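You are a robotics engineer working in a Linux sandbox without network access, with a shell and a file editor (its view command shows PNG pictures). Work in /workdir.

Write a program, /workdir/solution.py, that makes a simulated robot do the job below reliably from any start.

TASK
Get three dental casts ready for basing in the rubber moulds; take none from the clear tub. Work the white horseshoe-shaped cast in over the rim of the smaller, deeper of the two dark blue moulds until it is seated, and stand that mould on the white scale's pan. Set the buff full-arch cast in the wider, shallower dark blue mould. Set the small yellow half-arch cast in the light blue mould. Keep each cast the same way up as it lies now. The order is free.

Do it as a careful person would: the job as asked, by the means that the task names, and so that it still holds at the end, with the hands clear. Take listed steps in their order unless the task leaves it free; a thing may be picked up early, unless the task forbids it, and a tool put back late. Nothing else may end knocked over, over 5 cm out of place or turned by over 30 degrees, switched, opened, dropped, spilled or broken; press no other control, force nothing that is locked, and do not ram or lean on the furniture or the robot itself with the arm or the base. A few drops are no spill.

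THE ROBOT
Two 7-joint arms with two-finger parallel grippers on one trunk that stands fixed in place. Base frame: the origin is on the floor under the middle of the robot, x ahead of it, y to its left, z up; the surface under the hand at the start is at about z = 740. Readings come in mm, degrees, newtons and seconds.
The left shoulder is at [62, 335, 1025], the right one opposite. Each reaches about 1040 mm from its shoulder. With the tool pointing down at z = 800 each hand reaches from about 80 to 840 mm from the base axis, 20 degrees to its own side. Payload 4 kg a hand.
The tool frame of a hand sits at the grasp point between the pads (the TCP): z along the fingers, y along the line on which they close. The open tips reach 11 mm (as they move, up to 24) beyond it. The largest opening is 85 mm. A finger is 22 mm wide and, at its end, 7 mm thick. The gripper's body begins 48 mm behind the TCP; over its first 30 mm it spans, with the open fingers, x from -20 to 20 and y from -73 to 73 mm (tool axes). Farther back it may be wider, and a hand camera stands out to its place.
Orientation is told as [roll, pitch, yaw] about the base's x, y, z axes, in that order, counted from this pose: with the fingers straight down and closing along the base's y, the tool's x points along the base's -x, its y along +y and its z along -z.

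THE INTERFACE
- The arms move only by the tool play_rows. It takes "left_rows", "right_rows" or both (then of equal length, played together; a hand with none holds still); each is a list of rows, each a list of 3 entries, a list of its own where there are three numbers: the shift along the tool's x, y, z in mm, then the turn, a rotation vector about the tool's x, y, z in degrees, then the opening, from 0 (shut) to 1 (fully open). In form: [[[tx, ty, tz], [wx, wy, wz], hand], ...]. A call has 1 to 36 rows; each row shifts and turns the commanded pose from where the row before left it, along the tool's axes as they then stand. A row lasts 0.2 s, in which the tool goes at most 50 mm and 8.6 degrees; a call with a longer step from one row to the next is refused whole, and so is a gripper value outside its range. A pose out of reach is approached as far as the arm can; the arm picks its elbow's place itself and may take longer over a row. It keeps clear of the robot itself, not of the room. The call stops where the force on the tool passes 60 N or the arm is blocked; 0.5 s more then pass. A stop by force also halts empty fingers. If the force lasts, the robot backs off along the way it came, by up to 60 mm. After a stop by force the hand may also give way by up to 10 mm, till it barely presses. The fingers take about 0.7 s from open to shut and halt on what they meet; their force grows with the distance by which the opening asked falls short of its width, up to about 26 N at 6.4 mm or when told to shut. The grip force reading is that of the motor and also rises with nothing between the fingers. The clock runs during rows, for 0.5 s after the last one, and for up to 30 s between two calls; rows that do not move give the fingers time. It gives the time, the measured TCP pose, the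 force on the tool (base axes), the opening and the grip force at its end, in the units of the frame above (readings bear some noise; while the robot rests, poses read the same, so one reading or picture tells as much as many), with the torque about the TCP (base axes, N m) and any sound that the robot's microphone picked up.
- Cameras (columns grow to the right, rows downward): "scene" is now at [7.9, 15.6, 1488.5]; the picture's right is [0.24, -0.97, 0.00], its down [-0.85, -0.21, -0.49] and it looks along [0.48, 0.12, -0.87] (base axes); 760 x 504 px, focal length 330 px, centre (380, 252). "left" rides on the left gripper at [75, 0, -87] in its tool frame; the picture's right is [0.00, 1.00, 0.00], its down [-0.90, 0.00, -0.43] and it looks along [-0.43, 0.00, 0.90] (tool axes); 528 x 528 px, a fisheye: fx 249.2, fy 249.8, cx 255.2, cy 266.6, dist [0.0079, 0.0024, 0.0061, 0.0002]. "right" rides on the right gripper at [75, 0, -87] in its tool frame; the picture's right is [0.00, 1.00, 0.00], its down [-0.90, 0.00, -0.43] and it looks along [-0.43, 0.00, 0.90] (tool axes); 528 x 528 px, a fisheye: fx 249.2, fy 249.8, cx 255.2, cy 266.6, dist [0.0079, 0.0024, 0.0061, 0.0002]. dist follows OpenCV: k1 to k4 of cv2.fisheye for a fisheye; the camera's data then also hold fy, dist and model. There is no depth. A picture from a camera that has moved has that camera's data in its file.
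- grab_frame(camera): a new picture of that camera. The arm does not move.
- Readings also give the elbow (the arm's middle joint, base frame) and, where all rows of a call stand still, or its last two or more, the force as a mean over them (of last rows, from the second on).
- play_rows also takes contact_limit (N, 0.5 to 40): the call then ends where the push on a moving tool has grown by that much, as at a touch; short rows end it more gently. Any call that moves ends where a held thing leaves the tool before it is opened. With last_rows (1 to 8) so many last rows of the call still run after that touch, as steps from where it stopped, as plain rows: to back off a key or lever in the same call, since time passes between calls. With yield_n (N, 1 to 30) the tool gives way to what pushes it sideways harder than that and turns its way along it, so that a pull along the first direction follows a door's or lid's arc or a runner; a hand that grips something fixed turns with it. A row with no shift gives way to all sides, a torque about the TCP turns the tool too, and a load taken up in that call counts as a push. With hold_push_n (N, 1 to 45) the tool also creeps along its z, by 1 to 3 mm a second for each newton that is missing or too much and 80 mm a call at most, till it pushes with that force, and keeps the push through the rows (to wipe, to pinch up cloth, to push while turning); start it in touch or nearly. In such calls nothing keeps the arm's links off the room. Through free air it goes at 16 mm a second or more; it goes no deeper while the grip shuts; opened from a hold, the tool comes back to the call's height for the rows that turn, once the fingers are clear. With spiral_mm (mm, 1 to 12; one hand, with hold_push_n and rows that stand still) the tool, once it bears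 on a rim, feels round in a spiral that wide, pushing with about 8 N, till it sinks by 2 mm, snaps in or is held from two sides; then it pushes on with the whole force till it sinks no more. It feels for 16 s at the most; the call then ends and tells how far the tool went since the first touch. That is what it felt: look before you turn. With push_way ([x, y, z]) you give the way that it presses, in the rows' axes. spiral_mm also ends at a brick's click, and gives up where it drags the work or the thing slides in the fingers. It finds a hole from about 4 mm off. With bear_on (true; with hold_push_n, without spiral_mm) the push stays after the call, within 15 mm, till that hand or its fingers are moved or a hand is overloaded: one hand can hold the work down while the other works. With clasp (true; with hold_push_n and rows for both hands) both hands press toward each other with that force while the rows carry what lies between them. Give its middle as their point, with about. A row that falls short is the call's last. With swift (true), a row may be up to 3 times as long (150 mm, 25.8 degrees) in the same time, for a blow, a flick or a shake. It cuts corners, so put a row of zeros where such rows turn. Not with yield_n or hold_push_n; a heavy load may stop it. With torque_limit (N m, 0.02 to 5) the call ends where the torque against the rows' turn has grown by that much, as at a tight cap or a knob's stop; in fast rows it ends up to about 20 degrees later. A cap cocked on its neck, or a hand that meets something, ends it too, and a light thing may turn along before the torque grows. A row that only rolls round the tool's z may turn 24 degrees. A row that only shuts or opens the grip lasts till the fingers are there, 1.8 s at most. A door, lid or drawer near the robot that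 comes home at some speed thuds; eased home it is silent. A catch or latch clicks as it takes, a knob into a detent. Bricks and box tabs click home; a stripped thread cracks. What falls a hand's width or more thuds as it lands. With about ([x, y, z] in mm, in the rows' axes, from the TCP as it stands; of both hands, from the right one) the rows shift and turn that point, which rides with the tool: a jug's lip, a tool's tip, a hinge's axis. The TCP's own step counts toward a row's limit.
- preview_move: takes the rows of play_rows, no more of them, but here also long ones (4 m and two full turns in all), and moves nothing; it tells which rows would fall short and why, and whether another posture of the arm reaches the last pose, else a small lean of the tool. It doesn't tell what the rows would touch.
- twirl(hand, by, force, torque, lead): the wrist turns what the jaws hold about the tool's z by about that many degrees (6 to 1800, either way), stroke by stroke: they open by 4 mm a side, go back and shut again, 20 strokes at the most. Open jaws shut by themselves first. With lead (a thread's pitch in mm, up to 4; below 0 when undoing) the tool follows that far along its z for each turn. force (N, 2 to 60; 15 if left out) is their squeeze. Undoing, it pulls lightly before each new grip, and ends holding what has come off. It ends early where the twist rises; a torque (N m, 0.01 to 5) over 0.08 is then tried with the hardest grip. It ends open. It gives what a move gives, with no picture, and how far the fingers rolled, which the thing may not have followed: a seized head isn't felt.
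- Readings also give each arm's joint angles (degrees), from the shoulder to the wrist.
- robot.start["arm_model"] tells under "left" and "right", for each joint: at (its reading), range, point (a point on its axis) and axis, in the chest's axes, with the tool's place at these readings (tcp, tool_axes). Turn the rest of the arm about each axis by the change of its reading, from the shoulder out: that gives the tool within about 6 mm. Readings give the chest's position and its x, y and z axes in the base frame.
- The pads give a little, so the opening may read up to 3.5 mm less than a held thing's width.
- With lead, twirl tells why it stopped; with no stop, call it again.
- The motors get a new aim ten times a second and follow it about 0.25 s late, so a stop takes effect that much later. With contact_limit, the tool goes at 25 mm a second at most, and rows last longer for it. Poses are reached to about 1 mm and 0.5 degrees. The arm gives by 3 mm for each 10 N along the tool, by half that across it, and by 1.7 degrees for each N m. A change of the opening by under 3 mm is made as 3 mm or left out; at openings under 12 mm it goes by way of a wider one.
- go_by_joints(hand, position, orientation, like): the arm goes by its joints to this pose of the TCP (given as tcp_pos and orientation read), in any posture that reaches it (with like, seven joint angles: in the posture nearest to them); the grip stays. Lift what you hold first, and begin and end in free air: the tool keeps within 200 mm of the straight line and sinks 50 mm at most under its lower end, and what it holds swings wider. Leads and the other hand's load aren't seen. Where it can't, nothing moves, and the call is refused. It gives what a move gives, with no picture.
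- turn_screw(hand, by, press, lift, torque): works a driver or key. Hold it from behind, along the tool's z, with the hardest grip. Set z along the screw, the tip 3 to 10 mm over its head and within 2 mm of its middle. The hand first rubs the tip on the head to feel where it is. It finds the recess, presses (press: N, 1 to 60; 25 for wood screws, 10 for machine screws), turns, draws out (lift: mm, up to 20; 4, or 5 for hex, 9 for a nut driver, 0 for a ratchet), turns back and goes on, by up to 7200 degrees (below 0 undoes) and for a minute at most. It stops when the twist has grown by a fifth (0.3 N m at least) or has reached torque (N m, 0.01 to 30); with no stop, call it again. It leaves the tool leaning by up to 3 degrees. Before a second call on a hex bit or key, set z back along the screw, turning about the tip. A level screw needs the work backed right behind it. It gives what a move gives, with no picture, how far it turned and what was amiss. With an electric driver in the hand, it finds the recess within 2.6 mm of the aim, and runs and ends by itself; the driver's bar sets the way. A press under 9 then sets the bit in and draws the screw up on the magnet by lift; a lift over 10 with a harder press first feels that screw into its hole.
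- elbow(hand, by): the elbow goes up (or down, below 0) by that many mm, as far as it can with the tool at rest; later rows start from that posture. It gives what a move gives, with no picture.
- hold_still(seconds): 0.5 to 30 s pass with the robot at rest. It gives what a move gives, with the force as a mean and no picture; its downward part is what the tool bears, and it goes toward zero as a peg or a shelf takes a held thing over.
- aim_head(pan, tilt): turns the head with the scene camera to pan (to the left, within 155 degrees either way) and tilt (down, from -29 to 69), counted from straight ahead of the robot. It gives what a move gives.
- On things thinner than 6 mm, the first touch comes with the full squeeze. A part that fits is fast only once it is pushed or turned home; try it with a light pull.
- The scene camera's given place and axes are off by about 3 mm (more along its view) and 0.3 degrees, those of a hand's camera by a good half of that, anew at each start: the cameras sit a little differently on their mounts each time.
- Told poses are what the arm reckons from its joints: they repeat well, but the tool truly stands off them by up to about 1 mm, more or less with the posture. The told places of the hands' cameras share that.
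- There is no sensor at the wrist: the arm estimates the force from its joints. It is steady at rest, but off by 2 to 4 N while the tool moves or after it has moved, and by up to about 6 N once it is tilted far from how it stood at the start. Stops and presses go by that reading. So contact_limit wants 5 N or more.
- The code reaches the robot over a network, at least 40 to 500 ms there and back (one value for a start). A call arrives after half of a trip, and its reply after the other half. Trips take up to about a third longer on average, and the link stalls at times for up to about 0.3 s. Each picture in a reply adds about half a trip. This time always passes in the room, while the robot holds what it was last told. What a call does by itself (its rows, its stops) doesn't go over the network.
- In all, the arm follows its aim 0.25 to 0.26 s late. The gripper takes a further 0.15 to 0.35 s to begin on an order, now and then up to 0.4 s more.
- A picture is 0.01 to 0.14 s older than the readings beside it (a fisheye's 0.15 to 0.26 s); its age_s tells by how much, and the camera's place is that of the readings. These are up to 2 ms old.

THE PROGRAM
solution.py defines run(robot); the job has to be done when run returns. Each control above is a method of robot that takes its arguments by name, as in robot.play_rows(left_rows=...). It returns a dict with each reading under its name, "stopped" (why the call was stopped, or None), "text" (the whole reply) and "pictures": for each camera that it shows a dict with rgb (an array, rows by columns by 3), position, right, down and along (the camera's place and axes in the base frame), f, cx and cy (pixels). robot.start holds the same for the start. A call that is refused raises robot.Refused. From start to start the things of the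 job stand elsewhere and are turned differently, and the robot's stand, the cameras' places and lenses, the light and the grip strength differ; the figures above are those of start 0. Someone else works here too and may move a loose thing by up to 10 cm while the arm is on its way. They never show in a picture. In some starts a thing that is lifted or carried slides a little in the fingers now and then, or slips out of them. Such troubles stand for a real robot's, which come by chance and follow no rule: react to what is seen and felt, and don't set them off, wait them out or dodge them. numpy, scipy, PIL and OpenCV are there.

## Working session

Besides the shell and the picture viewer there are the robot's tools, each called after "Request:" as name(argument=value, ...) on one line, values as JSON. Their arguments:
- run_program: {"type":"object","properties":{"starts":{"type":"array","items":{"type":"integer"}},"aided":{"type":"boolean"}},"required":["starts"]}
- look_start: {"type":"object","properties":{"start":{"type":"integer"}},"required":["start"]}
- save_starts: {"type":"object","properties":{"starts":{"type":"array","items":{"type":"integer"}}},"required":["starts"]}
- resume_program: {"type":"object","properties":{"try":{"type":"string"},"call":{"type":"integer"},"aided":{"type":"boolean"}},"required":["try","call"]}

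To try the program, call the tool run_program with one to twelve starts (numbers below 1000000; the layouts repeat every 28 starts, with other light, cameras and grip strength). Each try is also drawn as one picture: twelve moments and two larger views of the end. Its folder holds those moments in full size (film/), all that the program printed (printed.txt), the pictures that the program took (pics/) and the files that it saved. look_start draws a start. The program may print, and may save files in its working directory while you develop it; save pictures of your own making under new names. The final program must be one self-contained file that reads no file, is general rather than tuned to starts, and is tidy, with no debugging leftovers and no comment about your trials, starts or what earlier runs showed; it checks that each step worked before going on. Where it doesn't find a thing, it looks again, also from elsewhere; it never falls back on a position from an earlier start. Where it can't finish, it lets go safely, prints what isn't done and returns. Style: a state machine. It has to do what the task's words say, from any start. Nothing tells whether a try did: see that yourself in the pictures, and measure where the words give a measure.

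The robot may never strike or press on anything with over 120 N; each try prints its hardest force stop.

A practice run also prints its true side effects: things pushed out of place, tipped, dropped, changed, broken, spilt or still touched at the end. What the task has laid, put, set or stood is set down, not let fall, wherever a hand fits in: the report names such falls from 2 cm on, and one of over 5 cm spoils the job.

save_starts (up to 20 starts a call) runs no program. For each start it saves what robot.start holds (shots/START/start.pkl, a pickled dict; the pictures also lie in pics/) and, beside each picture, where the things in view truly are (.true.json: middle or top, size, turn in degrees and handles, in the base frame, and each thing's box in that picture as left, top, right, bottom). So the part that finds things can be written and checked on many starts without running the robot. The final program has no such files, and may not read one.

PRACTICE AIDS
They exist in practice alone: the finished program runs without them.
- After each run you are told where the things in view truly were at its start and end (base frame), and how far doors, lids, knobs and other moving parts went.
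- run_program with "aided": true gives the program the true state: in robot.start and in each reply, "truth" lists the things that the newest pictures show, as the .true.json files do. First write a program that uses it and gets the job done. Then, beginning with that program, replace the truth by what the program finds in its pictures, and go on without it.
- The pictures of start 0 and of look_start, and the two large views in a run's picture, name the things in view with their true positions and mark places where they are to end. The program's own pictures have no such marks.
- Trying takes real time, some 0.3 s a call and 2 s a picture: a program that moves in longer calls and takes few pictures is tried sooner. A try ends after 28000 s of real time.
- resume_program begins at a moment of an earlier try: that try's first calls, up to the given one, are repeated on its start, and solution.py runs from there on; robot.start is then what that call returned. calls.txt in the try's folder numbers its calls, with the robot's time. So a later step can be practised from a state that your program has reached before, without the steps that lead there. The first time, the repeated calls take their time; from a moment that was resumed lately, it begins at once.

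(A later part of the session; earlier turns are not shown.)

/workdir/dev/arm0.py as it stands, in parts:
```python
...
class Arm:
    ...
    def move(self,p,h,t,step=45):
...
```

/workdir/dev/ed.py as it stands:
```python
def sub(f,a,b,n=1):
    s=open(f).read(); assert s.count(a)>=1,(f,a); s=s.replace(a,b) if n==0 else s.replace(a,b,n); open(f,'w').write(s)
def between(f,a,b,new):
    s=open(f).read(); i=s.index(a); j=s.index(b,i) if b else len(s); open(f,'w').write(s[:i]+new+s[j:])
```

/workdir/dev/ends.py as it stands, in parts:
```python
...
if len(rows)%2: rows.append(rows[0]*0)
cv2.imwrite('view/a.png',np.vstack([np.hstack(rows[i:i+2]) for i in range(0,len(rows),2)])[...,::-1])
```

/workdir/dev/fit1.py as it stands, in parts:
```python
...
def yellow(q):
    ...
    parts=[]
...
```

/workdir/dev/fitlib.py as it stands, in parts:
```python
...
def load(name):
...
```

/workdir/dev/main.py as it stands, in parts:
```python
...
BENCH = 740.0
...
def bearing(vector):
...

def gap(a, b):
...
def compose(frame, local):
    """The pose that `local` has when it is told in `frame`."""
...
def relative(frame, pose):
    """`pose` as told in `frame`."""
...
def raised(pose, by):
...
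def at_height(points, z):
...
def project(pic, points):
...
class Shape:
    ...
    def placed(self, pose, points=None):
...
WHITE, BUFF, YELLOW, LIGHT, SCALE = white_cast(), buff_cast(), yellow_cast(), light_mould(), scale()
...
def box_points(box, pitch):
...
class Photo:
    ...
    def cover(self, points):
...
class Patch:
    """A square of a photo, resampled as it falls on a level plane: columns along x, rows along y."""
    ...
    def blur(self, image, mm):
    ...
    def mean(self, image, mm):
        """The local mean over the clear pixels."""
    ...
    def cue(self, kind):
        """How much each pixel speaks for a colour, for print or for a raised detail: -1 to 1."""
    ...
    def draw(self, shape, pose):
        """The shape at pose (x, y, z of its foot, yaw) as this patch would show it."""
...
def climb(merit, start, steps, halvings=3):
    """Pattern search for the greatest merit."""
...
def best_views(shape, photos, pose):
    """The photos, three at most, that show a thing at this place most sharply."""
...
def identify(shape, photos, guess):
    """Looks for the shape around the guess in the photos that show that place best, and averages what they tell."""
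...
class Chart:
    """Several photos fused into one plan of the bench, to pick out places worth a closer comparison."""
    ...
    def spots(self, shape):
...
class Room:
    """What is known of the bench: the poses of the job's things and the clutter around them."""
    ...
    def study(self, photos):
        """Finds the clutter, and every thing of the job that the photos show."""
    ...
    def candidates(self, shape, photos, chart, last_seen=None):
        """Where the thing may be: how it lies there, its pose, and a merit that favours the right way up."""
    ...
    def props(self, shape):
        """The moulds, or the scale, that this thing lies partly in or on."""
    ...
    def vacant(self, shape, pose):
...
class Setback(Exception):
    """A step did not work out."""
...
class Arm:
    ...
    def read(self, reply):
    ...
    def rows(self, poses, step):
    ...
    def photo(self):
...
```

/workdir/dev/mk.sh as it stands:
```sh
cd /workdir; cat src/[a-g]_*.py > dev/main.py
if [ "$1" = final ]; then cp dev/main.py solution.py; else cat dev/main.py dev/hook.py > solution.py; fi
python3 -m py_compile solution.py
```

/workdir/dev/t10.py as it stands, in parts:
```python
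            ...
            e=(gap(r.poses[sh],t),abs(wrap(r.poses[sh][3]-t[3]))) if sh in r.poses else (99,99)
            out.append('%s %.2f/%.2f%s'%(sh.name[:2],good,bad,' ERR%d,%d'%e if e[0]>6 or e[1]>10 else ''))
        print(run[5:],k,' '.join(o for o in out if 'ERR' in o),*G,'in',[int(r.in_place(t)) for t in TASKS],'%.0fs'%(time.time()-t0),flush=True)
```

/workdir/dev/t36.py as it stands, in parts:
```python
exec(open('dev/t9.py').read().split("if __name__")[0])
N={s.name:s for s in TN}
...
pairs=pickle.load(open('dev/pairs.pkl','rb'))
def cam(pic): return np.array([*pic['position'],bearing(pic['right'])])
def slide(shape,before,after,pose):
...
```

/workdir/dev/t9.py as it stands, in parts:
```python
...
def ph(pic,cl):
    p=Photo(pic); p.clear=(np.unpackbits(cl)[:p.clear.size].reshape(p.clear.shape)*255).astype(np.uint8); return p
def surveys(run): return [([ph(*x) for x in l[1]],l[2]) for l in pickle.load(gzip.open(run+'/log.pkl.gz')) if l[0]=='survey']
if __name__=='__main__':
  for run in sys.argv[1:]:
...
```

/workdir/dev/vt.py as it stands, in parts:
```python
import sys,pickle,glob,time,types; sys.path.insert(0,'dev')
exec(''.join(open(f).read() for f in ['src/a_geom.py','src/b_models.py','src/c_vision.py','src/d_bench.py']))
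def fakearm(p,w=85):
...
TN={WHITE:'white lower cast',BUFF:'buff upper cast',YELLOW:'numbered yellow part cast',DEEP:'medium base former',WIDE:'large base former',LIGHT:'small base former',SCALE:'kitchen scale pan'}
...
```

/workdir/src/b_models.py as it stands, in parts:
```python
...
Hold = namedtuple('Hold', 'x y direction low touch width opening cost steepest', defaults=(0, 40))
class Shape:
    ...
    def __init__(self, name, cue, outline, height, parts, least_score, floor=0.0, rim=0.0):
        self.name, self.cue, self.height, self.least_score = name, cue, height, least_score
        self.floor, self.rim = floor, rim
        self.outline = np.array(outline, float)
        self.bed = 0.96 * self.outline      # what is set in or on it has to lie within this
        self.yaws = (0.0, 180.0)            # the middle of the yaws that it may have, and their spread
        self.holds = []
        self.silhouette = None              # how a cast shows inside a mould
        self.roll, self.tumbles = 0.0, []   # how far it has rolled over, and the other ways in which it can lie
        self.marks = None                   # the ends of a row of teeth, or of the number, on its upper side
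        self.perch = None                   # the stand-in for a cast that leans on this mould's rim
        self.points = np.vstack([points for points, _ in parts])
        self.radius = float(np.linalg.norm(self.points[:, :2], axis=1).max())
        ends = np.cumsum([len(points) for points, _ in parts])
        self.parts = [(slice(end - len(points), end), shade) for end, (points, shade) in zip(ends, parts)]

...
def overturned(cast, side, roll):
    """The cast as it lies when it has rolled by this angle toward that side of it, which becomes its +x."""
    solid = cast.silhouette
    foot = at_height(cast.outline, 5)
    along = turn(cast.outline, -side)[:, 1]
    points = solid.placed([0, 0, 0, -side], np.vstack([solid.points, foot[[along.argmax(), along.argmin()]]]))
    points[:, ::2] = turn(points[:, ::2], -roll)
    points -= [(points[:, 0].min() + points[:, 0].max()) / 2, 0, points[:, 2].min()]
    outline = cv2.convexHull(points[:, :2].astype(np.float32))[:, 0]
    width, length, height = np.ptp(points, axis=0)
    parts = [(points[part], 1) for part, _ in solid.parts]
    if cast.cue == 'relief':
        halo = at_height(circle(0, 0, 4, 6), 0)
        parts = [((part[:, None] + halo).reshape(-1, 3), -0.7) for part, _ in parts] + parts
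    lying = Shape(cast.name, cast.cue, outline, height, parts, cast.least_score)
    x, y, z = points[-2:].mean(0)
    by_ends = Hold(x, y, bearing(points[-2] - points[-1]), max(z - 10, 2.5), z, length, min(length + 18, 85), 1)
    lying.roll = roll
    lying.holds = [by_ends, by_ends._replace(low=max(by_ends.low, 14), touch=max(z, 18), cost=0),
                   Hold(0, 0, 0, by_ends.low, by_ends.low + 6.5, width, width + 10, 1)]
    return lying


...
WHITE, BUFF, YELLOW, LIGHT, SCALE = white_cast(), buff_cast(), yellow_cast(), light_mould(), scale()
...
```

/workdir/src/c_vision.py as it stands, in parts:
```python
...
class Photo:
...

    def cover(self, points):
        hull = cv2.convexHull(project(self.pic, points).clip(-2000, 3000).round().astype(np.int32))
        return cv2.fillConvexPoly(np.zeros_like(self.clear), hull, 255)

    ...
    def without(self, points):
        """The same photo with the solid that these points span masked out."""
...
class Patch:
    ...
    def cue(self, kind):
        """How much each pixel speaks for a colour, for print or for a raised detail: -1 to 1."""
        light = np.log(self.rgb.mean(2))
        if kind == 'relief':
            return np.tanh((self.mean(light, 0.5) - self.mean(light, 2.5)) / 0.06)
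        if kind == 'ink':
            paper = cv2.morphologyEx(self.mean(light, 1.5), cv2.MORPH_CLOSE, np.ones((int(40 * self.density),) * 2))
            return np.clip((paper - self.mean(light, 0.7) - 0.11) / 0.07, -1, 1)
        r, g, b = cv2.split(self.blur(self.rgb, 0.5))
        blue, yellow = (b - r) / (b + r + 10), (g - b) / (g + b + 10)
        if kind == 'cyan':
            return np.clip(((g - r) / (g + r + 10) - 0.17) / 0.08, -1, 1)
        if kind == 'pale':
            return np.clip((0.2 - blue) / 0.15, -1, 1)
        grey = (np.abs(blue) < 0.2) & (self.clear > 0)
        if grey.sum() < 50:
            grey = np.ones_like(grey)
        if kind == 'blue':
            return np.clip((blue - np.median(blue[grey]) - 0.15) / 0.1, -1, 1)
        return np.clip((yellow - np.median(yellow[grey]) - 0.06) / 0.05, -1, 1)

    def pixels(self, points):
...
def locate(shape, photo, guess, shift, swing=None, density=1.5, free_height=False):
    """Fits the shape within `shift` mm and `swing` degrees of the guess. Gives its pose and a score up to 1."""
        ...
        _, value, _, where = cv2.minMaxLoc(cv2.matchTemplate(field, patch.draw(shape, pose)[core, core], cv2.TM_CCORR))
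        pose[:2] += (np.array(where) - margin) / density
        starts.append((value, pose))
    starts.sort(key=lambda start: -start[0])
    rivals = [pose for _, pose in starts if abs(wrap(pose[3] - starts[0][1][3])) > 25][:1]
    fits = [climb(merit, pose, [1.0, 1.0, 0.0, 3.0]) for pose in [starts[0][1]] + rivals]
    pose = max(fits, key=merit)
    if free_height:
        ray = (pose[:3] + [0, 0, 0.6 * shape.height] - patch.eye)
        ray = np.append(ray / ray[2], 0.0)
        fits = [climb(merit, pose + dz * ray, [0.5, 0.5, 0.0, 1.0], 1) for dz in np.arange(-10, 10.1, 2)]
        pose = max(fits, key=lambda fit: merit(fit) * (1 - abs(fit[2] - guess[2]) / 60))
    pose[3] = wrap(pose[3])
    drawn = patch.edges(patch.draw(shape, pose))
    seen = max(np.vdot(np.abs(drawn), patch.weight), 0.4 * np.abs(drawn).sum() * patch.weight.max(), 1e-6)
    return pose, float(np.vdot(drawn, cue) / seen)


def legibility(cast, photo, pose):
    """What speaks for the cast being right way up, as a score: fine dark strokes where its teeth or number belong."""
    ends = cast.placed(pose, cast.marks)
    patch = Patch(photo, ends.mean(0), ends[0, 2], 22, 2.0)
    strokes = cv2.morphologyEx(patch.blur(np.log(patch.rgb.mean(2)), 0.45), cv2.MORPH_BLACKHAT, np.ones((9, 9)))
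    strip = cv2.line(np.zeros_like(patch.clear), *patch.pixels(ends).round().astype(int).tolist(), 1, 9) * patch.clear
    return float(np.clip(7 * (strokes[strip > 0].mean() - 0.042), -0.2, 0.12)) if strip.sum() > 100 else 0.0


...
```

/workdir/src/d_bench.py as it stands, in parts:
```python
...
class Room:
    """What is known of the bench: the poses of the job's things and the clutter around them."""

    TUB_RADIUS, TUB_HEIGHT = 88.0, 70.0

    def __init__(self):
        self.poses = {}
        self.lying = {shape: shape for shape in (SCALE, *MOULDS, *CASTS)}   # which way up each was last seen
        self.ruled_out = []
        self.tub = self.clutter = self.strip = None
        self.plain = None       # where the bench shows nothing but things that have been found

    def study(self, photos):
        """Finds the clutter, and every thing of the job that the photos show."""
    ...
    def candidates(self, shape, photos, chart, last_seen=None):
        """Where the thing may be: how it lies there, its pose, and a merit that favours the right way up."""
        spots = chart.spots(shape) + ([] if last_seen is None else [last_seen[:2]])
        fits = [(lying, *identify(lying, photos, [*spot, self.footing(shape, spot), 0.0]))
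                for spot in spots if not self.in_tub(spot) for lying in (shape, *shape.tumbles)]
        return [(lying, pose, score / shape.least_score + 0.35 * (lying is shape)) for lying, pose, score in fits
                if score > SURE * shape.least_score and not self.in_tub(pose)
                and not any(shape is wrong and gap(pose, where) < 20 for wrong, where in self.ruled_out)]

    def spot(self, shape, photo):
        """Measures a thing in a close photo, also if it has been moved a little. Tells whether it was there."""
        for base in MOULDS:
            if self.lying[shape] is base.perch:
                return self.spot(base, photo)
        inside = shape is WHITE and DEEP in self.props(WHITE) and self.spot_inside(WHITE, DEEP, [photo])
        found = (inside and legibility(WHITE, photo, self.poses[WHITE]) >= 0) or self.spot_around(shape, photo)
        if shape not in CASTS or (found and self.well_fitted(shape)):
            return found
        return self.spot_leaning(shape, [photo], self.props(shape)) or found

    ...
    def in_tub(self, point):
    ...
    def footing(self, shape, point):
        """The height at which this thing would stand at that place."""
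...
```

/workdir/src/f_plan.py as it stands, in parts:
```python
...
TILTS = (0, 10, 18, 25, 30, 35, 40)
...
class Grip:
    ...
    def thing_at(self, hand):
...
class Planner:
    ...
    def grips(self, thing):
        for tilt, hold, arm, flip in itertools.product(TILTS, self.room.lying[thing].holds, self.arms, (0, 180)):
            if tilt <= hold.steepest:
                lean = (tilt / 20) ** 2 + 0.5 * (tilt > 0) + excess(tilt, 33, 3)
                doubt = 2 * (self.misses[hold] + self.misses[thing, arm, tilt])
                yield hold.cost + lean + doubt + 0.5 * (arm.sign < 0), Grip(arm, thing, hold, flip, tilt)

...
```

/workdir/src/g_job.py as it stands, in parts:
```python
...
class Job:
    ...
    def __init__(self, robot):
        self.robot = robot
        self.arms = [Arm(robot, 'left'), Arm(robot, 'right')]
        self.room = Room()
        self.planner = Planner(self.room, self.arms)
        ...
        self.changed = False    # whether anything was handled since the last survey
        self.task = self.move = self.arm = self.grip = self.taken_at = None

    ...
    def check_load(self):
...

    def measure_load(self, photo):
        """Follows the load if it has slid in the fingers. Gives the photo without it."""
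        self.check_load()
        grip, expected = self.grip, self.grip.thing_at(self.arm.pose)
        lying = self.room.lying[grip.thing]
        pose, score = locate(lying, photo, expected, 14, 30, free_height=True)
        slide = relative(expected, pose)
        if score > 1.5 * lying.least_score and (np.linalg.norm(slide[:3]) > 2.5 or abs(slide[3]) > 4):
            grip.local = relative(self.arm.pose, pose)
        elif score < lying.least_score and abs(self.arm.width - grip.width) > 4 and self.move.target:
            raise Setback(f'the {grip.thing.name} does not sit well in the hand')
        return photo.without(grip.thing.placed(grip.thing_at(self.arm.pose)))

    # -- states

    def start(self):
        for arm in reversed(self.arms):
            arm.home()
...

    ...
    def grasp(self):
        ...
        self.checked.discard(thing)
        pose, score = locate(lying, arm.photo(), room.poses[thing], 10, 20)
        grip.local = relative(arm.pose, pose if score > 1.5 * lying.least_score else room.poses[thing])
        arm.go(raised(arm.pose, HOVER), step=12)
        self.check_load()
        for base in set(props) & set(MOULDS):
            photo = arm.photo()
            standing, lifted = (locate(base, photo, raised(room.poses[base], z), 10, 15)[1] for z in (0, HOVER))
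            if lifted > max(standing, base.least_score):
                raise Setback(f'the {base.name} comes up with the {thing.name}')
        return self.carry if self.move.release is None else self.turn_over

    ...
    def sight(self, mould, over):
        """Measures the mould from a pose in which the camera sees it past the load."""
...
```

```bash
cd /workdir && rm dev/pairs.pkl; cat > dev/t37.py <<'E'
exec(open('dev/t9.py').read().split("if __name__")[0])
N={s.name:s for s in TN}
def cam(pic): return np.array([*(np.array(pic['position'])+np.array(pic['along'])*110.5+np.array(pic['down'])*30.1),bearing(pic['right'])])
def texture(shape,photo,pose):
    pass
def follow(shape,before,start,after,guess):
    grid=box_points(((-shape.radius,shape.radius),)*2+((0.8*shape.height,)*2,),1.0)[::2]
    mask=np.zeros_like(before.clear)
    sil=shape.silhouette or shape
    for part,_ in sil.parts: mask|=before.cover(sil.placed(start)[part])
    mask=mask&before.clear
    def relief(p):
        l=np.log(p.rgb.mean(2)+1); return np.tanh((cv2.GaussianBlur(l,(0,0),0.9)-cv2.GaussianBlur(l,(0,0),2.5))/0.03)
    def sample(im,photo,pose,pts): return cv2.remap(im,project(photo.pic,shape.placed(pose,pts)).astype(np.float32)[None],None,cv2.INTER_LINEAR)[0]
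    grid=grid[sample(mask,before,start,grid)==255]
    a=sample(relief(before),before,start,grid); a=a-a.mean(); a/=np.linalg.norm(a); B=relief(after)
    def merit(p):
        b=sample(B,after,p,grid); return float(a@b/np.linalg.norm(b-b.mean()))
    ray=np.append((guess[:3]+[0,0,0.8*shape.height]-after.eye),0); ray/=ray[2]
    p=max((climb(merit,raised(guess,dz),[1,1,1,2]) for dz in (0,-4,-8)),key=merit)
    p=max((climb(merit,p+dz*ray,[.25,.25,0,.5],1) for dz in range(-5,6)),key=merit)
    return p,merit(p)
R={}
for run in [r for a in sys.argv[1:] for r in sorted(glob.glob('runs/'+a))]:
    try: L=[l for l in pickle.load(gzip.open(run+'/log.pkl.gz')) if l[0]=='fit']
    except: continue
    ref={}
    for i,l in enumerate(L):
        if not l[8]:
            if l[2]['position'][2]-l[5][2]<150: ref[l[1]]=l
        elif l[1] in ref:
            a,b=ref[l[1]],l; sh=N[l[1]]
            g=compose(cam(b[2]),relative(cam(a[2]),a[5]))
            p,c=follow(sh,ph(a[2],a[3]),a[5],ph(b[2],b[3]),g)
            t=np.zeros(4) if a[7] is None or b[7] is None else relative(relative(cam(a[2]),a[7]),relative(cam(b[2]),b[7]))
            s=relative(g,p); m=relative(g,b[5])
            R.setdefault(l[1],[]).append([*(s-t),*(m-t),c])
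            if c<0.4 or np.abs(t).max()>2.5 or np.abs(s).max()>2.5: print(run[5:].replace('_start','/'),l[1][:4],'true',t.round(0).astype(int),'follow',s.round(0).astype(int),'%.2f'%c,'model',m.round(0).astype(int),'%.2f'%b[6])
np.set_printoptions(precision=2,suppress=True)
for n,a in R.items(): a=np.array(a); a=a[a[:,-1]>0.4]; print(n,len(a),np.percentile(np.abs(a),80,axis=0),np.percentile(a[:,-1],[5,50]))
E
time python3 dev/t37.py '019*' '020*' '022*' '024*' '025*' '029*' '032*' | sed 's/  */ /g'
```

```text
019/13 yell true [ 0 -1 0 1] follow [-1 1 5 -1] 0.45 model [ 0 -2 0 -1] 0.51
019/13 yell true [-1 -1 1 0] follow [-1 1 6 0] 0.45 model [ 0 -2 0 0] 0.54
019/13 buff true [-1 2 0 0] follow [ 0 0 0 -1] 0.34 model [ 1 0 -4 -1] 0.59
019/13 buff true [0 1 0 0] follow [0 0 0 0] 0.40 model [ 1 0 -4 0] 0.60
019/13 deep true [ 2 0 10 0] follow [ 1 0 4 -4] 0.10 model [ 4 1 0 -4] 0.42
019/15 buff true [-1 1 0 0] follow [ 0 -1 0 0] 0.32 model [ 0 0 -2 0] 0.62
019/24 buff true [ 0 2 -5 -2] follow [ 1 2 -2 -3] 0.47 model [ 1 1 -2 -3] 0.51
019/24 buff true [ 0 2 -5 -2] follow [ 1 2 -2 -2] 0.43 model [ 1 0 -4 -3] 0.58
019/3 yell true [ 0 0 -1 0] follow [-1 0 4 0] 0.68 model [ 1 -1 0 0] 0.54
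019/3 buff true [-1 0 -6 1] follow [-2 1 -5 2] 0.41 model [-1 -1 -4 3] 0.58
019/3 buff true [-2 -1 -7 2] follow [-1 0 -5 1] 0.39 model [-1 -1 -4 3] 0.61
020/17 buff true [ 0 0 0 -1] follow [1 0 0 0] 0.31 model [-1 0 -2 1] 0.61
020/17 buff true [ 0 0 0 -1] follow [ 0 0 -1 0] 0.38 model [-1 0 -4 1] 0.63
020/17 deep true [0 1 4 0] follow [1 0 4 0] 0.60 model [ 0 0 0 -1] 0.79
020/19 yell true [-1 1 -6 0] follow [ 0 -1 -2 1] 0.38 model [ 1 1 0 -1] 0.56
020/19 yell true [-2 2 -7 0] follow [ 0 -1 -2 2] 0.43 model [ 0 1 0 -1] 0.58
020/19 buff true [ 1 -1 -5 0] follow [-1 0 -4 0] 0.40 model [ 0 -1 -2 0] 0.56
020/19 buff true [ 1 0 -5 1] follow [-1 0 -4 0] 0.38 model [-1 -1 -5 2] 0.66
020/23 buff true [ 1 2 -6 -4] follow [ 1 2 -5 -3] 0.40 model [ 2 2 -4 -6] 0.59
020/23 deep true [1 1 6 0] follow [ 3 2 -4 -3] 0.08 model [0 0 6 0] 0.59
020/24 yell true [-1 0 -1 0] follow [ 0 -2 4 3] 0.47 model [ 0 -2 7 1] 0.52
020/24 yell true [ 0 0 -1 0] follow [-1 -2 4 3] 0.49 model [0 0 6 0] 0.57
020/24 buff true [ 1 2 -7 -3] follow [ 1 2 -3 -4] 0.46 model [ 2 1 -2 -5] 0.49
020/24 buff true [ 1 2 -7 -2] follow [ 1 3 -2 -3] 0.38 model [ 1 0 -6 -4] 0.59
020/24 whit true [ 0 -1 -5 0] follow [ 0 -2 -5 -1] 0.28 model [-6 18 2 -4] 0.12
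020/24 whit true [ 1 0 -4 -1] follow [ 0 -1 -4 0] 0.33 model [ 1 2 -4 3] 0.31
020/26 deep true [1 0 6 0] follow [-1 1 -3 -2] 0.10 model [0 0 6 0] 0.53
020/4 yell true [ 1 -1 -3 0] follow [ 0 -5 6 2] 0.42 model [ 0 1 -1 -1] 0.56
020/4 yell true [ 0 -2 -3 0] follow [ 0 -4 5 0] 0.38 model [ 0 3 -3 -1] 0.62
020/5 buff true [1 0 0 0] follow [ 0 -1 -1 -1] 0.24 model [ 0 0 -2 1] 0.61
020/5 buff true [0 0 0 0] follow [ 0 -1 0 0] 0.34 model [-1 0 -4 2] 0.67
020/6 yell true [ 0 0 -1 -1] follow [ 0 -2 3 2] 0.47 model [ 0 0 4 -1] 0.58
020/6 yell true [ 0 0 0 -1] follow [ 0 -2 3 2] 0.54 model [ 0 3 0 -2] 0.56
020/6 whit true [ 0 0 -3 0] follow [-1 1 -2 0] 0.43 model [-1 2 0 2] 0.24
020/6 whit true [ 0 -1 -4 0] follow [ 0 1 -2 0] 0.45 model [-1 3 -2 -2] 0.33
020/6 deep true [ 0 1 11 0] follow [1 0 1 1] 0.08 model [ 0 0 10 -2] 0.48
024/0 buff true [ 0 0 0 -1] follow [ 0 0 -1 0] 0.37 model [ 0 -1 -2 -1] 0.66
024/12 yell true [0 0 0 0] follow [ 0 -1 0 4] 0.19 model [-4 -2 -7 -3] 0.38
024/12 buff true [-1 0 -4 0] follow [ 0 -1 -1 0] 0.39 model [1 0 0 0] 0.59
024/12 buff true [ 0 0 -4 0] follow [ 0 -1 -1 0] 0.42 model [ 0 1 -4 0] 0.62
024/16 buff true [ 0 0 -1 0] follow [ 0 1 -1 0] 0.36 model [ 0 1 -2 0] 0.61
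025/2 yell true [ 2 0 -2 2] follow [ 2 3 -5 1] 0.41 model [-1 0 0 0] 0.39
025/2 buff true [ 0 0 -5 0] follow [-1 0 -2 1] 0.44 model [0 0 0 0] 0.46
025/2 whit true [-2 0 0 0] follow [ 2 -3 -9 4] 0.34 model [-1 0 0 1] 0.29
025/2 deep true [ 1 0 3 -1] follow [ 0 0 4 -1] 0.56 model [-1 -1 6 -1] 0.54
029/130 whit true [-1 -1 -4 -1] follow [ 0 1 -3 0] 0.48 model [ 1 -12 10 7] 0.15
029/130 whit true [-1 0 -4 0] follow [ 0 0 -2 0] 0.57 model [ 0 -1 0 0] 0.40
029/130 buff true [ 1 2 -7 -2] follow [ 0 2 -2 -4] 0.50 model [ 1 0 -6 -3] 0.58
029/130 buff true [ 2 3 -7 -2] follow [ 1 2 -3 -4] 0.48 model [ 2 0 -6 -5] 0.57
029/130 buff true [ 1 2 -7 -2] follow [ 0 2 -4 -4] 0.46 model [ 1 0 -8 -4] 0.62
032/9 buff true [ 0 1 -1 0] follow [ 0 2 7 -3] 0.24 model [-1 0 0 1] 0.38
032/9 buff true [ 1 0 -3 -2] follow [ 1 -1 -3 -2] 0.55 model [ 0 -1 -2 -1] 0.57
032/9 buff true [ 0 -1 -7 -6] follow [ 1 -1 -7 -4] 0.44 model [ 0 -2 -8 -4] 0.61
yellow cast 46 [1.09 1.5 2.31 1.04 1.16 2.02 4.1 1.73 0.65] [0.43 0.56]
buff cast 31 [0.87 0.94 2.76 1.11 1.2 1.63 2.7 1.68 0.57] [0.41 0.49]
white cast 44 [0.93 1.19 1.2 0.91 1.68 2.47 3.1 2.5 0.71] [0.42 0.59]
deep mould 21 [0.76 0.8 0.65 0.67 1.2 0.76 2.7 2.44 0.69] [0.5 0.6]
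real	0m19.419s
user	0m18.893s
sys	0m0.218s
```

```bash
cd /workdir && python3 - <<'E'
exec(open('dev/ed.py').read())
f='src/c_vision.py'
sub(f,'''def legibility(cast, photo, pose):''','''def follow(shape, before, start, after, guess):
    """Tracks a load by its own fine detail from one photo to a later one. Gives its pose and a likeness up to 1."""
    body = shape.silhouette or shape
    points = at_height(box_points([(-shape.radius, shape.radius)] * 2, 1.0), 0.8 * shape.height)

    def detail(photo):
        light = np.log(photo.rgb.mean(2) + 1)
        return np.tanh((cv2.GaussianBlur(light, (0, 0), 0.9) - cv2.GaussianBlur(light, (0, 0), 2.5)) / 0.03)

    def sample(image, photo, pose):
        pixels = project(photo.pic, shape.placed(pose, points)).astype(np.float32)
        return cv2.remap(image, pixels[None], None, cv2.INTER_LINEAR)[0]

    def likeness(pose):
        seen = sample(field, after, pose) * on_body
        return float(pattern @ seen / (np.linalg.norm(pattern) * np.linalg.norm(seen) + 1e-6))

    covered = np.max([before.cover(body.placed(start)[part]) for part, _ in body.parts], 0)
    on_body = sample(covered & before.clear, before, start) == 255
    pattern, field = sample(detail(before), before, start) * on_body, detail(after)
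    pose = max((climb(likeness, raised(guess, dz), [1.0, 1.0, 1.0, 2.0]) for dz in (0, -4, -8)), key=likeness)
    ray = after.ray(raised(pose, 0.8 * shape.height))
    pose = max((climb(likeness, pose + dz * ray, [0.25, 0.25, 0.0, 0.5], 1) for dz in range(-5, 6)), key=likeness)
    return pose, likeness(pose)


def legibility(cast, photo, pose):''')
sub(f,".reshape(-1, 3)\n\n\nclass Photo",".reshape(-1, len(box))\n\n\nclass Photo")
sub(f,'''    def cover(self, points):
''','''    def ray(self, pose):
        """The change of this pose for each mm that it rises along its line of sight."""
        return np.append((pose[:3] - self.eye) / (pose[2] - self.eye[2]), 0.0)

    def cover(self, points):
''')
sub(f,'''        ray = (pose[:3] + [0, 0, 0.6 * shape.height] - patch.eye)
        ray = np.append(ray / ray[2], 0.0)
''','''        ray = photo.ray(raised(pose, 0.6 * shape.height))
''')
f='src/g_job.py'
between(f,'''    def measure_load(self, photo):''','''    # -- states''','''    def measure_load(self, photo):
        """Follows the load as it slides in the fingers. Gives the photo without it."""
        self.check_load()
        grip, arm = self.grip, self.arm
        lying, (first_photo, first_pose) = self.room.lying[grip.thing], self.first_seen
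        unslid = compose(arm.pose, relative(self.taken_at, first_pose))
        pose, likeness = follow(lying, first_photo, first_pose, photo, unslid)
        score = np.inf
        if likeness < 0.45:
            pose, score = locate(lying, photo, grip.thing_at(arm.pose), 14, 20, free_height=True)
        if score > 1.5 * lying.least_score:
            grip.local = relative(arm.pose, pose)
        elif score < lying.least_score and abs(arm.width - grip.width) > 4 and self.move.target:
            raise Setback(f'the {grip.thing.name} does not sit well in the hand')
        return photo.without(grip.thing.placed(grip.thing_at(arm.pose)))

''')
sub(f,"self.task = self.move = self.arm = self.grip = self.taken_at = None","""self.task = self.move = self.arm = self.grip = None
        self.taken_at = None    # the hand's pose when it closed on its load
        self.first_seen = None  # a photo of the load at that moment, and its pose in it""")
sub(f,"""        pose, score = locate(lying, arm.photo(), room.poses[thing], 10, 20)
        grip.local = relative(arm.pose, pose if score > 1.5 * lying.least_score else room.poses[thing])
""","""        photo = arm.photo()
        pose, score = locate(lying, photo, room.poses[thing], 10, 20)
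        pose = pose if score > 1.5 * lying.least_score else room.poses[thing]
        grip.local, self.first_seen = relative(arm.pose, pose), (photo, pose)
""")
# overturned casts: the high hold only where a rim is in the way
f='src/b_models.py'
sub(f,"""    lying.holds = [by_ends, by_ends._replace(low=max(by_ends.low, 14), touch=max(z, 18), cost=0),
                   Hold(0, 0, 0, by_ends.low, by_ends.low + 6.5, width, width + 10, 1)]
""","""    lying.holds = [by_ends, Hold(0, 0, 0, by_ends.low, by_ends.low + 6.5, width, width + 10, 1)]
    lying.high_holds = [by_ends._replace(low=max(by_ends.low, 14), touch=max(z, 18), cost=0)]
""")
sub(f,"""        self.holds = []
""","""        self.holds = []
        self.high_holds = []                # further holds for when a rim is in the way
""")
f='src/f_plan.py'
sub(f,"""        for tilt, hold, arm, flip in itertools.product(TILTS, self.room.lying[thing].holds, self.arms, (0, 180)):
""","""        lying = self.room.lying[thing]
        holds = lying.holds + (lying.high_holds if lying.roll and self.room.props(thing) else [])
        for tilt, hold, arm, flip in itertools.product(TILTS, holds, self.arms, (0, 180)):
""")
E
sh dev/mk.sh; python3 - <<'E'
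s=open('/workdir/dev/t37.py').read()
i=s.index('def texture'); j=s.index('R={}')
s=s[:i]+s[j:]
s=s.replace("if c<0.4 or np.abs(t).max()>2.5 or np.abs(s).max()>2.5:","if (c<0.45 and sh is WHITE) or (c>0.45 and np.abs(s-t)[:2].max()>2.5):").replace("a[:,-1]>0.4]","a[:,-1]>0.45]")
open('/workdir/dev/t37.py','w').write(s)
E
python3 dev/t37.py '019*' '020*' '022*' '024*' '025*' '029*' '032*' | sed 's/  */ /g'; python3 dev/t37.py '026*' '033*' '034*' | sed 's/  */ /g'
```

```text
019/13 yell true [-1 -1 1 0] follow [-1 1 6 0] 0.48 model [ 0 -2 0 0] 0.54
020/17 whit true [-1 0 0 0] follow [ 0 -1 -1 0] 0.44 model [ 1 1 -4 6] 0.32
020/19 yell true [-2 2 -7 0] follow [ 0 -1 -2 2] 0.47 model [ 0 1 0 -1] 0.58
020/24 whit true [ 0 -1 -5 0] follow [ 0 -2 -5 -1] 0.26 model [-6 18 2 -4] 0.12
020/24 whit true [ 1 0 -4 -1] follow [ 0 -1 -4 0] 0.34 model [ 1 2 -4 3] 0.31
020/26 whit true [ 0 0 -1 0] follow [ 0 -1 -2 2] 0.45 model [1 6 0 7] 0.29
020/6 whit true [ 0 0 -3 0] follow [-1 1 -2 0] 0.43 model [-1 2 0 2] 0.24
020/6 whit true [ 0 -1 -4 0] follow [ 0 1 -2 0] 0.44 model [-1 3 -2 -2] 0.33
024/16 whit true [ 1 -1 -1 0] follow [0 0 0 0] 0.40 model [0 2 0 1] 0.28
025/2 whit true [-1 0 0 -1] follow [ 0 -1 -1 0] 0.44 model [-5 0 2 6] 0.13
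025/2 whit true [-1 0 0 0] follow [ 0 -2 -1 0] 0.42 model [ 0 -1 0 -2] 0.16
025/2 whit true [-2 0 0 0] follow [ 2 -3 -10 4] 0.36 model [-1 0 0 1] 0.29
yellow cast 44 [1.11 1.39 2.51 1.14 1.12 1.98 4.14 1.71 0.66] [0.47 0.57]
buff cast 21 [0.89 0.94 2.86 1.04 1.26 1.93 1.3 1.62 0.59] [0.46 0.53]
white cast 37 [0.88 1.12 1.21 0.93 1.59 2.07 2.86 1.87 0.74] [0.48 0.65]
deep mould 21 [0.76 0.8 0.65 0.67 1.2 0.76 2.7 2.44 0.69] [0.5 0.6]
026/128 whit true [0 0 0 0] follow [ 0 0 -1 0] 0.40 model [ 0 1 -2 1] 0.29
026/128 whit true [0 0 0 0] follow [ 0 0 -1 0] 0.43 model [ 0 -1 -4 1] 0.35
026/131 whit true [0 0 0 0] follow [0 0 0 0] 0.42 model [ 4 1 0 -9] 0.12
026/133 whit true [0 0 0 0] follow [0 0 0 1] 0.37 model [ 0 1 -2 2] 0.29
026/133 whit true [0 0 0 0] follow [0 0 0 1] 0.38 model [ 0 -2 -4 1] 0.35
026/134 whit true [0 0 0 0] follow [0 0 0 0] 0.36 model [-5 -3 0 -2] 0.18
033/204 yell true [0 0 0 0] follow [ 0 -3 -3 0] 0.52 model [ 0 -3 -4 -1] 0.53
034/212 whit true [0 0 0 0] follow [0 1 0 0] 0.37 model [0 2 0 0] 0.29
034/217 whit true [0 0 0 0] follow [ 0 -1 -1 1] 0.37 model [0 3 0 2] 0.28
034/217 whit true [0 0 0 0] follow [ 0 0 -1 2] 0.41 model [0 1 0 3] 0.33
034/221 whit true [0 0 0 0] follow [0 0 0 0] 0.42 model [-3 -3 4 7] 0.12
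034/222 whit true [0 0 0 0] follow [ 0 -1 -1 1] 0.43 model [1 9 4 7] 0.30
yellow cast 59 [0.21 0.96 1.3 0.75 0.44 3.11 4.81 1.77 0.65] [0.46 0.58]
buff cast 44 [0.33 0.41 0.92 0.35 0.95 1.31 3.94 0.84 0.57] [0.46 0.53]
white cast 53 [0.21 0.78 1.08 0.5 1.08 2.39 2.23 2.74 0.7 ] [0.48 0.61]
deep mould 32 [0.25 0.21 0.48 0.25 1.04 0.58 2.21 1.82 0.71] [0.51 0.62]
```

```bash
cd /workdir && python3 - <<'E'
exec(open('dev/ed.py').read())
sub('src/g_job.py',"if likeness < 0.45:","if likeness < 0.3 + 0.02 * np.linalg.norm(pose[:3] - unslid[:3]):")
E
sh dev/mk.sh; cat > dev/t38.py <<'E'
exec(open('dev/t9.py').read().split("if __name__")[0])
run=sys.argv[1]; g=np.array([*map(float,sys.argv[2:4]),740,0]); sh=eval(sys.argv[4]); rows=[]
for P,T in surveys('runs/'+run)[:3]:
    r=Room(); r.study(P); ch=Chart(P,BENCH+15,r.strip)
    print([s.round().tolist() for s in ch.spots(sh)], identify(sh,P,g))
    bv=best_views(sh,P,g); row=[]
    for p in P:
        q=Patch(p,g,755,70,1.25); im=(255*(q.rgb/255)**0.7*(0.5+0.5*q.clear[...,None])).astype(np.uint8).copy()
        cv2.putText(im,'%s %.2f'%(bv.index(p) if p in bv else '-',locate(sh,p,g,20)[1]),(2,14),0,0.5,(255,0,0),1); row.append(im)
    rows.append(np.hstack(row))
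cv2.imwrite('view/a.png',np.vstack(rows)[...,::-1])
E
python3 dev/t38.py 034_start221 805 422 BUFF
```

```text
[[826.0, 638.0], [804.0, 418.0], [854.0, 604.0], [594.0, 484.0], [642.0, 560.0], [802.0, 600.0], [336.0, 298.0], [648.0, 516.0], [588.0, 544.0], [670.0, 638.0]] (array([807.41666667, 419.29166667, 740.        , -35.75      ]), 0.3223032206296921)
[[824.0, 638.0], [804.0, 416.0], [858.0, 610.0], [596.0, 488.0], [800.0, 600.0], [650.0, 566.0], [594.0, 546.0], [452.0, 74.0], [650.0, 638.0], [744.0, 152.0]] (array([807.66666667, 420.54166667, 740.        , -37.5       ]), 0.3009445071220398)
[[832.0, 624.0], [806.0, 420.0], [594.0, 478.0], [640.0, 562.0], [648.0, 518.0], [804.0, 590.0], [866.0, 596.0], [454.0, 76.0], [588.0, 560.0], [790.0, 638.0]] (array([808.10416667, 420.        , 740.        , -36.125     ]), 0.3473045378923416)
```

View /workdir/view/a.png

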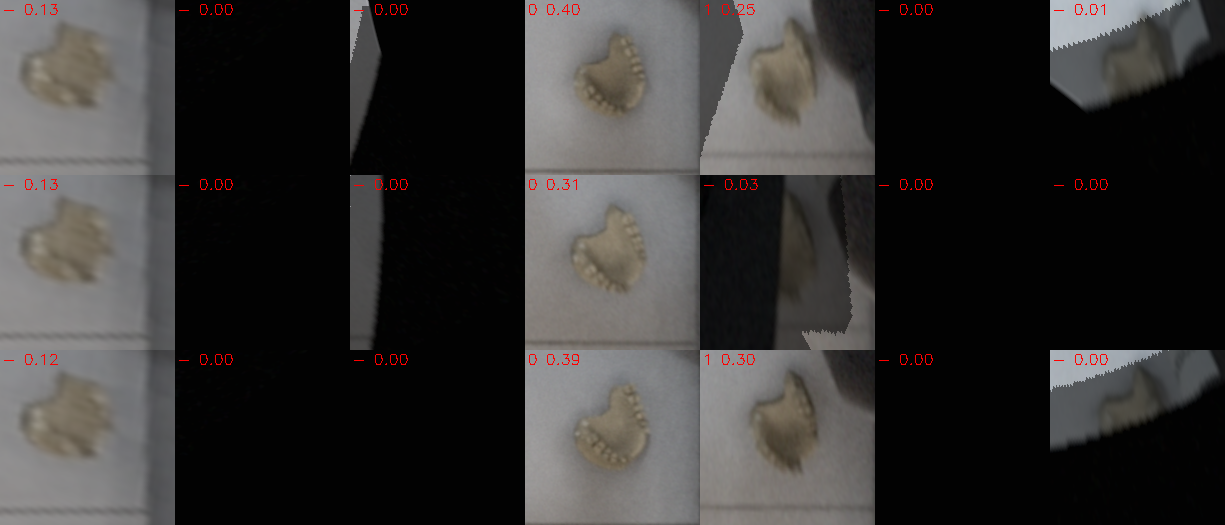

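```bash
cd /workdir && cat > dev/t39.py <<'E'
exec(open('dev/t9.py').read().split("if __name__")[0])
SURE=0.6
for run in [r for a in sys.argv[1:] for r in sorted(glob.glob('runs/'+a))]:
    try: P,T=surveys(run)[0]
    except Exception: continue
    r=Room(); r.study(P); ch=Chart(P,BENCH+15,r.strip); out=[]
    for sh in TN:
        F=[(p,m-0.35*(l is sh),l.roll) for l,p,m in r.candidates(sh,P,ch)]
        g=[m for p,m,l in F if gap(p,r.poses[sh])<15 and not l]
        b=[(m,p,l) for p,m,l in F if gap(p,r.poses[sh])>30 and r.vacant(sh,p)]
        m,p,l=max(b,key=lambda x:x[0],default=(0,None,0))
        out.append('%s %.2f/%.2f%s'%(sh.name[:2],max(g,default=0),m,'' if m<1 else '@%d,%d,r%d'%(p[0],p[1],l)))
    print(run[5:].replace('_start','/'),' '.join(out),flush=True)
E
(python3 dev/t39.py '033*' '026*' > view/o1.txt &  python3 dev/t39.py '034*' > view/o2.txt; wait); cat view/o1.txt view/o2.txt
python3 - <<'E'
import os; os.chdir('/workdir')
exec(open('dev/t9.py').read().split("if __name__")[0])
g=np.array([807,420,740,-36.]); row=[]
for P,T in surveys('runs/034_start221')[:2]:
    q=Patch(P[3],g,757,80,1.5); r,gg,b=cv2.split(q.blur(q.rgb,0.5)); y=(gg-b)/(gg+b+10)
    print(np.median(y),y[110:130,110:130].mean(),q.rgb[120,120])
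    row+=[(y*1000+60).clip(0,255),(q.cue('yellow')+1)*127,q.draw(BUFF,g)*2]
cv2.imwrite('view/a.png',np.hstack(row).astype(np.uint8))
E
```

```text
033/200 wh 2.38/0.98 bu 1.60/0.94 ye 2.01/0.93 de 1.95/0.00 wi 2.16/0.00 li 1.94/0.00 sc 2.04/0.83
033/201 wh 2.31/0.96 bu 1.50/0.94 ye 2.08/1.00@922,553,r80 de 2.07/0.00 wi 2.04/0.00 li 1.85/0.00 sc 2.01/0.95
033/202 wh 2.31/1.00 bu 1.73/1.07@850,618,r118 ye 2.18/1.07@850,647,r110 de 1.79/0.00 wi 2.19/0.00 li 1.89/0.00 sc 1.82/0.90
033/203 wh 2.14/0.99 bu 1.83/1.14@842,648,r118 ye 2.00/0.96 de 2.07/0.00 wi 2.09/0.00 li 2.08/0.00 sc 1.99/0.91
033/204 wh 2.22/1.07@800,83,r177 bu 1.63/0.91 ye 2.12/0.94 de 2.04/0.00 wi 2.08/0.00 li 2.17/0.00 sc 2.10/0.88
033/205 wh 2.05/0.96 bu 1.67/0.95 ye 1.91/0.85 de 1.89/0.00 wi 2.08/0.00 li 2.00/0.00 sc 1.93/0.99
033/206 wh 2.32/0.97 bu 1.62/0.73 ye 1.89/0.89 de 2.06/0.00 wi 2.02/0.00 li 2.02/0.00 sc 1.94/0.88
033/207 wh 2.35/1.00 bu 1.75/0.75 ye 1.91/0.91 de 2.04/0.00 wi 2.19/0.00 li 2.09/0.00 sc 2.12/0.82
033/208 wh 2.31/0.98 bu 1.58/1.13@848,612,r118 ye 2.23/1.35@712,622,r80 de 1.85/0.00 wi 1.69/0.00 li 2.10/0.00 sc 1.91/0.77
033/209 wh 1.96/1.00 bu 1.80/0.97 ye 2.10/0.91 de 2.01/0.00 wi 2.14/0.00 li 2.11/0.00 sc 1.98/1.05@686,-359,r0
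033/210 wh 2.33/1.10@799,83,r177 bu 1.69/0.86 ye 2.17/0.91 de 2.07/0.00 wi 2.11/0.00 li 1.94/0.00 sc 2.04/0.69
033/211 wh 2.42/0.99 bu 1.74/0.96 ye 2.25/0.99 de 1.69/0.00 wi 1.90/0.00 li 1.92/0.00 sc 1.81/0.84
026/128 wh 2.61/0.98 bu 1.73/0.85 ye 2.18/0.92 de 1.76/0.00 wi 1.99/0.00 li 2.04/0.00 sc 2.12/0.94
026/129 wh 2.14/1.00 bu 2.06/0.91 ye 2.04/0.98 de 1.96/0.00 wi 2.03/0.00 li 2.13/0.00 sc 2.00/0.95
026/130 wh 2.15/1.00 bu 1.73/0.90 ye 2.01/0.96 de 2.05/0.00 wi 2.06/0.00 li 1.96/0.00 sc 1.81/0.80
026/131 wh 1.99/1.01@540,613,r177 bu 1.84/1.23@843,652,r118 ye 2.16/0.96 de 1.90/0.00 wi 2.07/0.00 li 1.97/0.00 sc 2.02/0.68
026/133 wh 2.27/0.98 bu 1.61/1.17@840,625,r118 ye 2.15/0.96 de 1.80/0.00 wi 2.16/0.00 li 2.00/0.00 sc 2.01/0.74
026/134 wh 2.44/0.98 bu 1.77/0.96 ye 2.29/0.99 de 2.10/0.00 wi 2.10/0.00 li 1.80/0.00 sc 2.01/0.99
026/135 wh 2.38/0.99 bu 1.72/1.13@843,597,r118 ye 2.12/1.02@891,512,r110 de 1.96/0.00 wi 2.01/0.00 li 2.04/0.00 sc 1.96/0.90
034/212 wh 2.57/1.02@539,669,r177 bu 1.72/0.81 ye 2.16/0.90 de 1.79/0.00 wi 2.02/0.00 li 2.13/0.00 sc 2.00/0.97
034/213 wh 2.04/0.97 bu 1.85/0.98 ye 1.99/0.96 de 1.98/0.00 wi 2.01/0.00 li 1.96/0.00 sc 1.93/0.72
034/214 wh 2.06/0.94 bu 1.72/0.87 ye 2.08/0.98 de 2.12/0.00 wi 1.94/0.00 li 1.90/0.00 sc 1.92/0.80
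034/215 wh 2.11/0.95 bu 1.90/1.17@842,641,r118 ye 2.07/0.95 de 1.94/0.00 wi 2.02/0.00 li 1.89/0.00 sc 1.90/0.78
034/216 wh 2.27/0.99 bu 1.67/1.00@842,626,r118 ye 2.17/0.98 de 2.09/0.00 wi 2.19/0.00 li 1.90/0.00 sc 2.11/0.70
034/217 wh 2.39/1.00 bu 1.78/1.25@843,667,r118 ye 2.20/1.00 de 1.97/0.00 wi 2.08/0.00 li 2.14/0.00 sc 1.90/0.90
034/218 wh 2.21/0.99 bu 1.38/0.74 ye 2.19/0.97 de 1.72/0.00 wi 1.94/0.00 li 1.83/0.00 sc 2.02/0.95
034/219 wh 2.38/1.04@539,558,r177 bu 1.61/1.27@843,570,r118 ye 2.05/1.01@844,599,r110 de 1.75/0.00 wi 1.84/0.00 li 2.02/0.00 sc 1.94/0.93
034/220 wh 1.91/1.15@799,82,r177 bu 1.49/0.93 ye 2.14/0.91 de 2.03/0.00 wi 2.01/0.00 li 1.92/0.00 sc 2.03/0.72
034/221 wh 2.19/0.96 bu 1.29/0.84 ye 1.92/0.79 de 1.94/0.00 wi 2.11/0.00 li 2.04/0.00 sc 1.72/0.77
034/222 wh 2.44/0.99 bu 1.87/0.82 ye 2.01/1.22@755,627,r80 de 2.09/0.00 wi 1.89/0.00 li 2.03/0.00 sc 2.06/1.27@815,-400,r0
034/223 wh 1.93/1.00 bu 1.90/0.93 ye 2.02/1.00 de 1.94/0.00 wi 2.12/0.00 li 1.97/0.00 sc 1.92/0.86
0.0003454308 0.12437692 [62.6225   53.802437 40.03131 ]
0.01005489 0.10864831 [80.05787  73.09561  57.462673]
```

View /workdir/view/a.png

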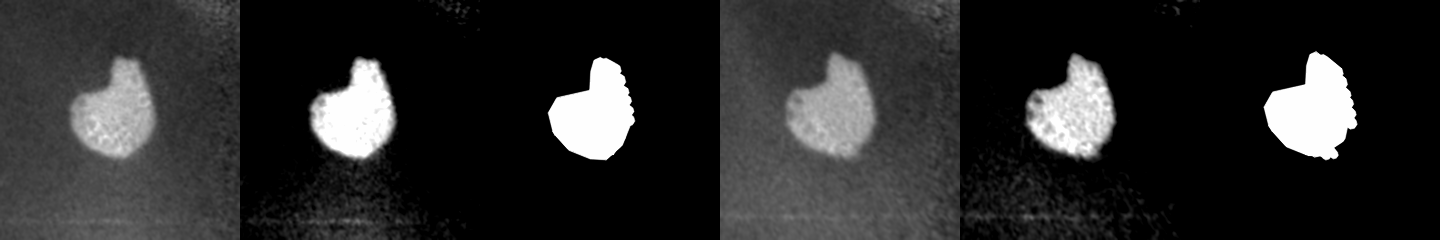

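```bash
cd /workdir && python3 - <<'E'
exec(open('dev/ed.py').read())
sub('src/c_vision.py',"""        return np.clip((yellow - np.median(yellow[grey]) - 0.06) / 0.05, -1, 1)
""","""        yellow -= np.median(yellow[grey])
        strongest = np.clip(self.blur(yellow * self.clear, 5).max(), 0.09, 0.16)    # cameras differ in saturation
        return np.clip((yellow / strongest - 0.38) / 0.31, -1, 1)
""")
E
sh dev/mk.sh; (python3 dev/t39.py '033*' '026*' > view/o1.txt &  python3 dev/t39.py '034*' > view/o2.txt; wait); cat view/o1.txt view/o2.txt | awk '{printf "%s %s %s | ", $1,$5,$7}'
```

```text
033/200 2.01/1.22@837,564,r108 2.01/1.08@858,538,r80 | 033/201 1.82/1.17@908,553,r118 2.10/1.25@921,552,r80 | 033/202 2.09/1.32@850,631,r118 2.20/1.67@851,651,r110 | 033/203 2.17/1.56@842,668,r118 2.03/1.27@846,625,r0 | 033/204 1.96/0.97 2.13/1.09@906,541,r80 | 033/205 2.04/1.12@857,550,r118 1.93/1.03@813,540,r80 | 033/206 2.03/0.97 1.91/1.15@919,609,r80 | 033/207 2.06/1.00 1.92/0.99 | 033/208 1.98/1.30@848,630,r118 2.24/1.69@849,644,r110 | 033/209 2.09/1.23@864,553,r99 2.12/1.24@785,624,r110 | 033/210 1.88/0.98 2.22/0.95 | 033/211 1.89/1.08@866,606,r99 2.26/1.05@843,596,r0 | 026/128 2.07/0.96 2.19/1.08@855,590,r80 | 026/129 2.34/1.18@838,567,r108 2.05/1.26@859,540,r80 | 026/130 2.00/0.96 2.04/1.02@814,588,r80 | 026/131 2.24/1.55@843,666,r118 2.18/1.30@846,618,r0 | 026/133 1.90/1.53@840,627,r118 2.16/1.34@837,676,r80 | 026/134 2.05/0.99 2.32/0.99 | 026/135 2.01/1.52@844,611,r118 2.16/1.36@892,512,r110 | 034/212 2.10/0.96 2.16/1.00 | 034/213 2.28/1.06@838,567,r108 2.01/1.06@859,545,r156 | 034/214 1.95/0.97 2.09/1.06@796,608,r110 | 034/215 2.21/1.51@842,650,r118 2.10/1.41@846,618,r0 | 034/216 1.98/1.24@838,620,r118 2.18/1.39@847,625,r0 | 034/217 2.01/1.61@843,667,r118 2.21/1.25@846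,621,r156 | 034/218 1.61/0.99 2.22/1.27@970,596,r80 | 034/219 2.00/1.68@843,592,r118 2.08/1.58@844,625,r110 | 034/220 1.81/1.09@959,552,r118 2.16/0.99 | 034/221 1.62/0.90 1.93/0.98 | 034/222 2.01/1.05@892,606,r102 2.03/1.30@949,514,r110 | 034/223 2.08/1.11@868,556,r99 2.03/1.09@798,554,r110 | 
```

```bash
cd /workdir && python3 - <<'E'
exec(open('dev/ed.py').read())
f='src/d_bench.py'
between(f,"        fits = [(lying, *identify(","    def spot(self",'''        fits = []
        for spot, lying in itertools.product(itertools.filterfalse(self.in_tub, spots), (shape, *shape.tumbles)):
            pose, score = identify(lying, photos, [*spot, self.footing(shape, spot), 0.0])
            merit = score / shape.least_score - max(pose[1] - self.CROWDED_SIDE, 0) / 150
            wrong = any(shape is thing and gap(pose, where) < 20 for thing, where in self.ruled_out)
            if merit > SURE and not wrong and not self.in_tub(pose):
                fits.append((lying, pose, merit + 0.35 * (lying is shape)))
        return fits

''')
sub(f,"""    TUB_RADIUS, TUB_HEIGHT = 88.0, 70.0
""","""    TUB_RADIUS, TUB_HEIGHT = 88.0, 70.0
    CROWDED_SIDE = 470.0    # left of this y stand boxes and tools, so a fit there has to be the more convincing
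""")
E
sh dev/mk.sh; (python3 dev/t30.py all '028*' '029*' '032*' > view/o1.txt & python3 dev/t30.py all '034*' '026_start130' > view/o2.txt; wait); cat view/o1.txt view/o2.txt
```

```text
028_start0 1 whit none(tilt 116)
028_start16 1 whit whit roll 177 tilt 176 gap 4 | buff buff roll 108 tilt 113 gap 1
028_start7 1 whit whit roll 177 tilt 176 gap 2
028_start9 1 whit whit roll 177 tilt 176 gap 1
028_start9 2 whit whit roll 177 tilt 176 gap 1 | buff buff roll 178 tilt 176 gap 3
029_start130 0 buff buff roll 115 tilt 111 gap 3 | ligh none(tilt 0)
032_start9 0 whit none(tilt 176) | buff buff roll 178 tilt 176 gap 4
032_start9 1 whit whit roll 177 tilt 176 gap 1 | ligh none(tilt 0)
032_start9 2 whit whit roll 177 tilt 176 gap 2
032_start9 3 whit whit roll 177 tilt 176 gap 5
032_start9 4 whit whit roll 177 tilt 176 gap 3
22 surveys, cpu each 13.43174241509091
034_start217 1 yell yell roll 156 tilt 0 gap [677. 115. 740. -11.]
034_start217 2 yell yell roll 156 tilt 0 gap [689.  86. 740.  17.]
026_start130 1 buff buff roll 115 tilt 0 gap [ 823.  -24.  740. -106.] | ligh none(tilt 0)
026_start130 2 buff buff roll 115 tilt 0 gap [ 586.   86.  740. -119.]
026_start130 3 buff buff roll 115 tilt 0 gap [ 587.   83.  740. -120.]
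026_start130 4 buff buff roll 115 tilt 0 gap [ 586.   86.  740. -120.]
026_start130 5 buff buff roll 115 tilt 0 gap [ 585.   86.  740. -119.]
026_start130 6 buff buff roll 115 tilt 0 gap [ 586.   84.  740. -120.]
38 surveys, cpu each 10.897327271052632
```

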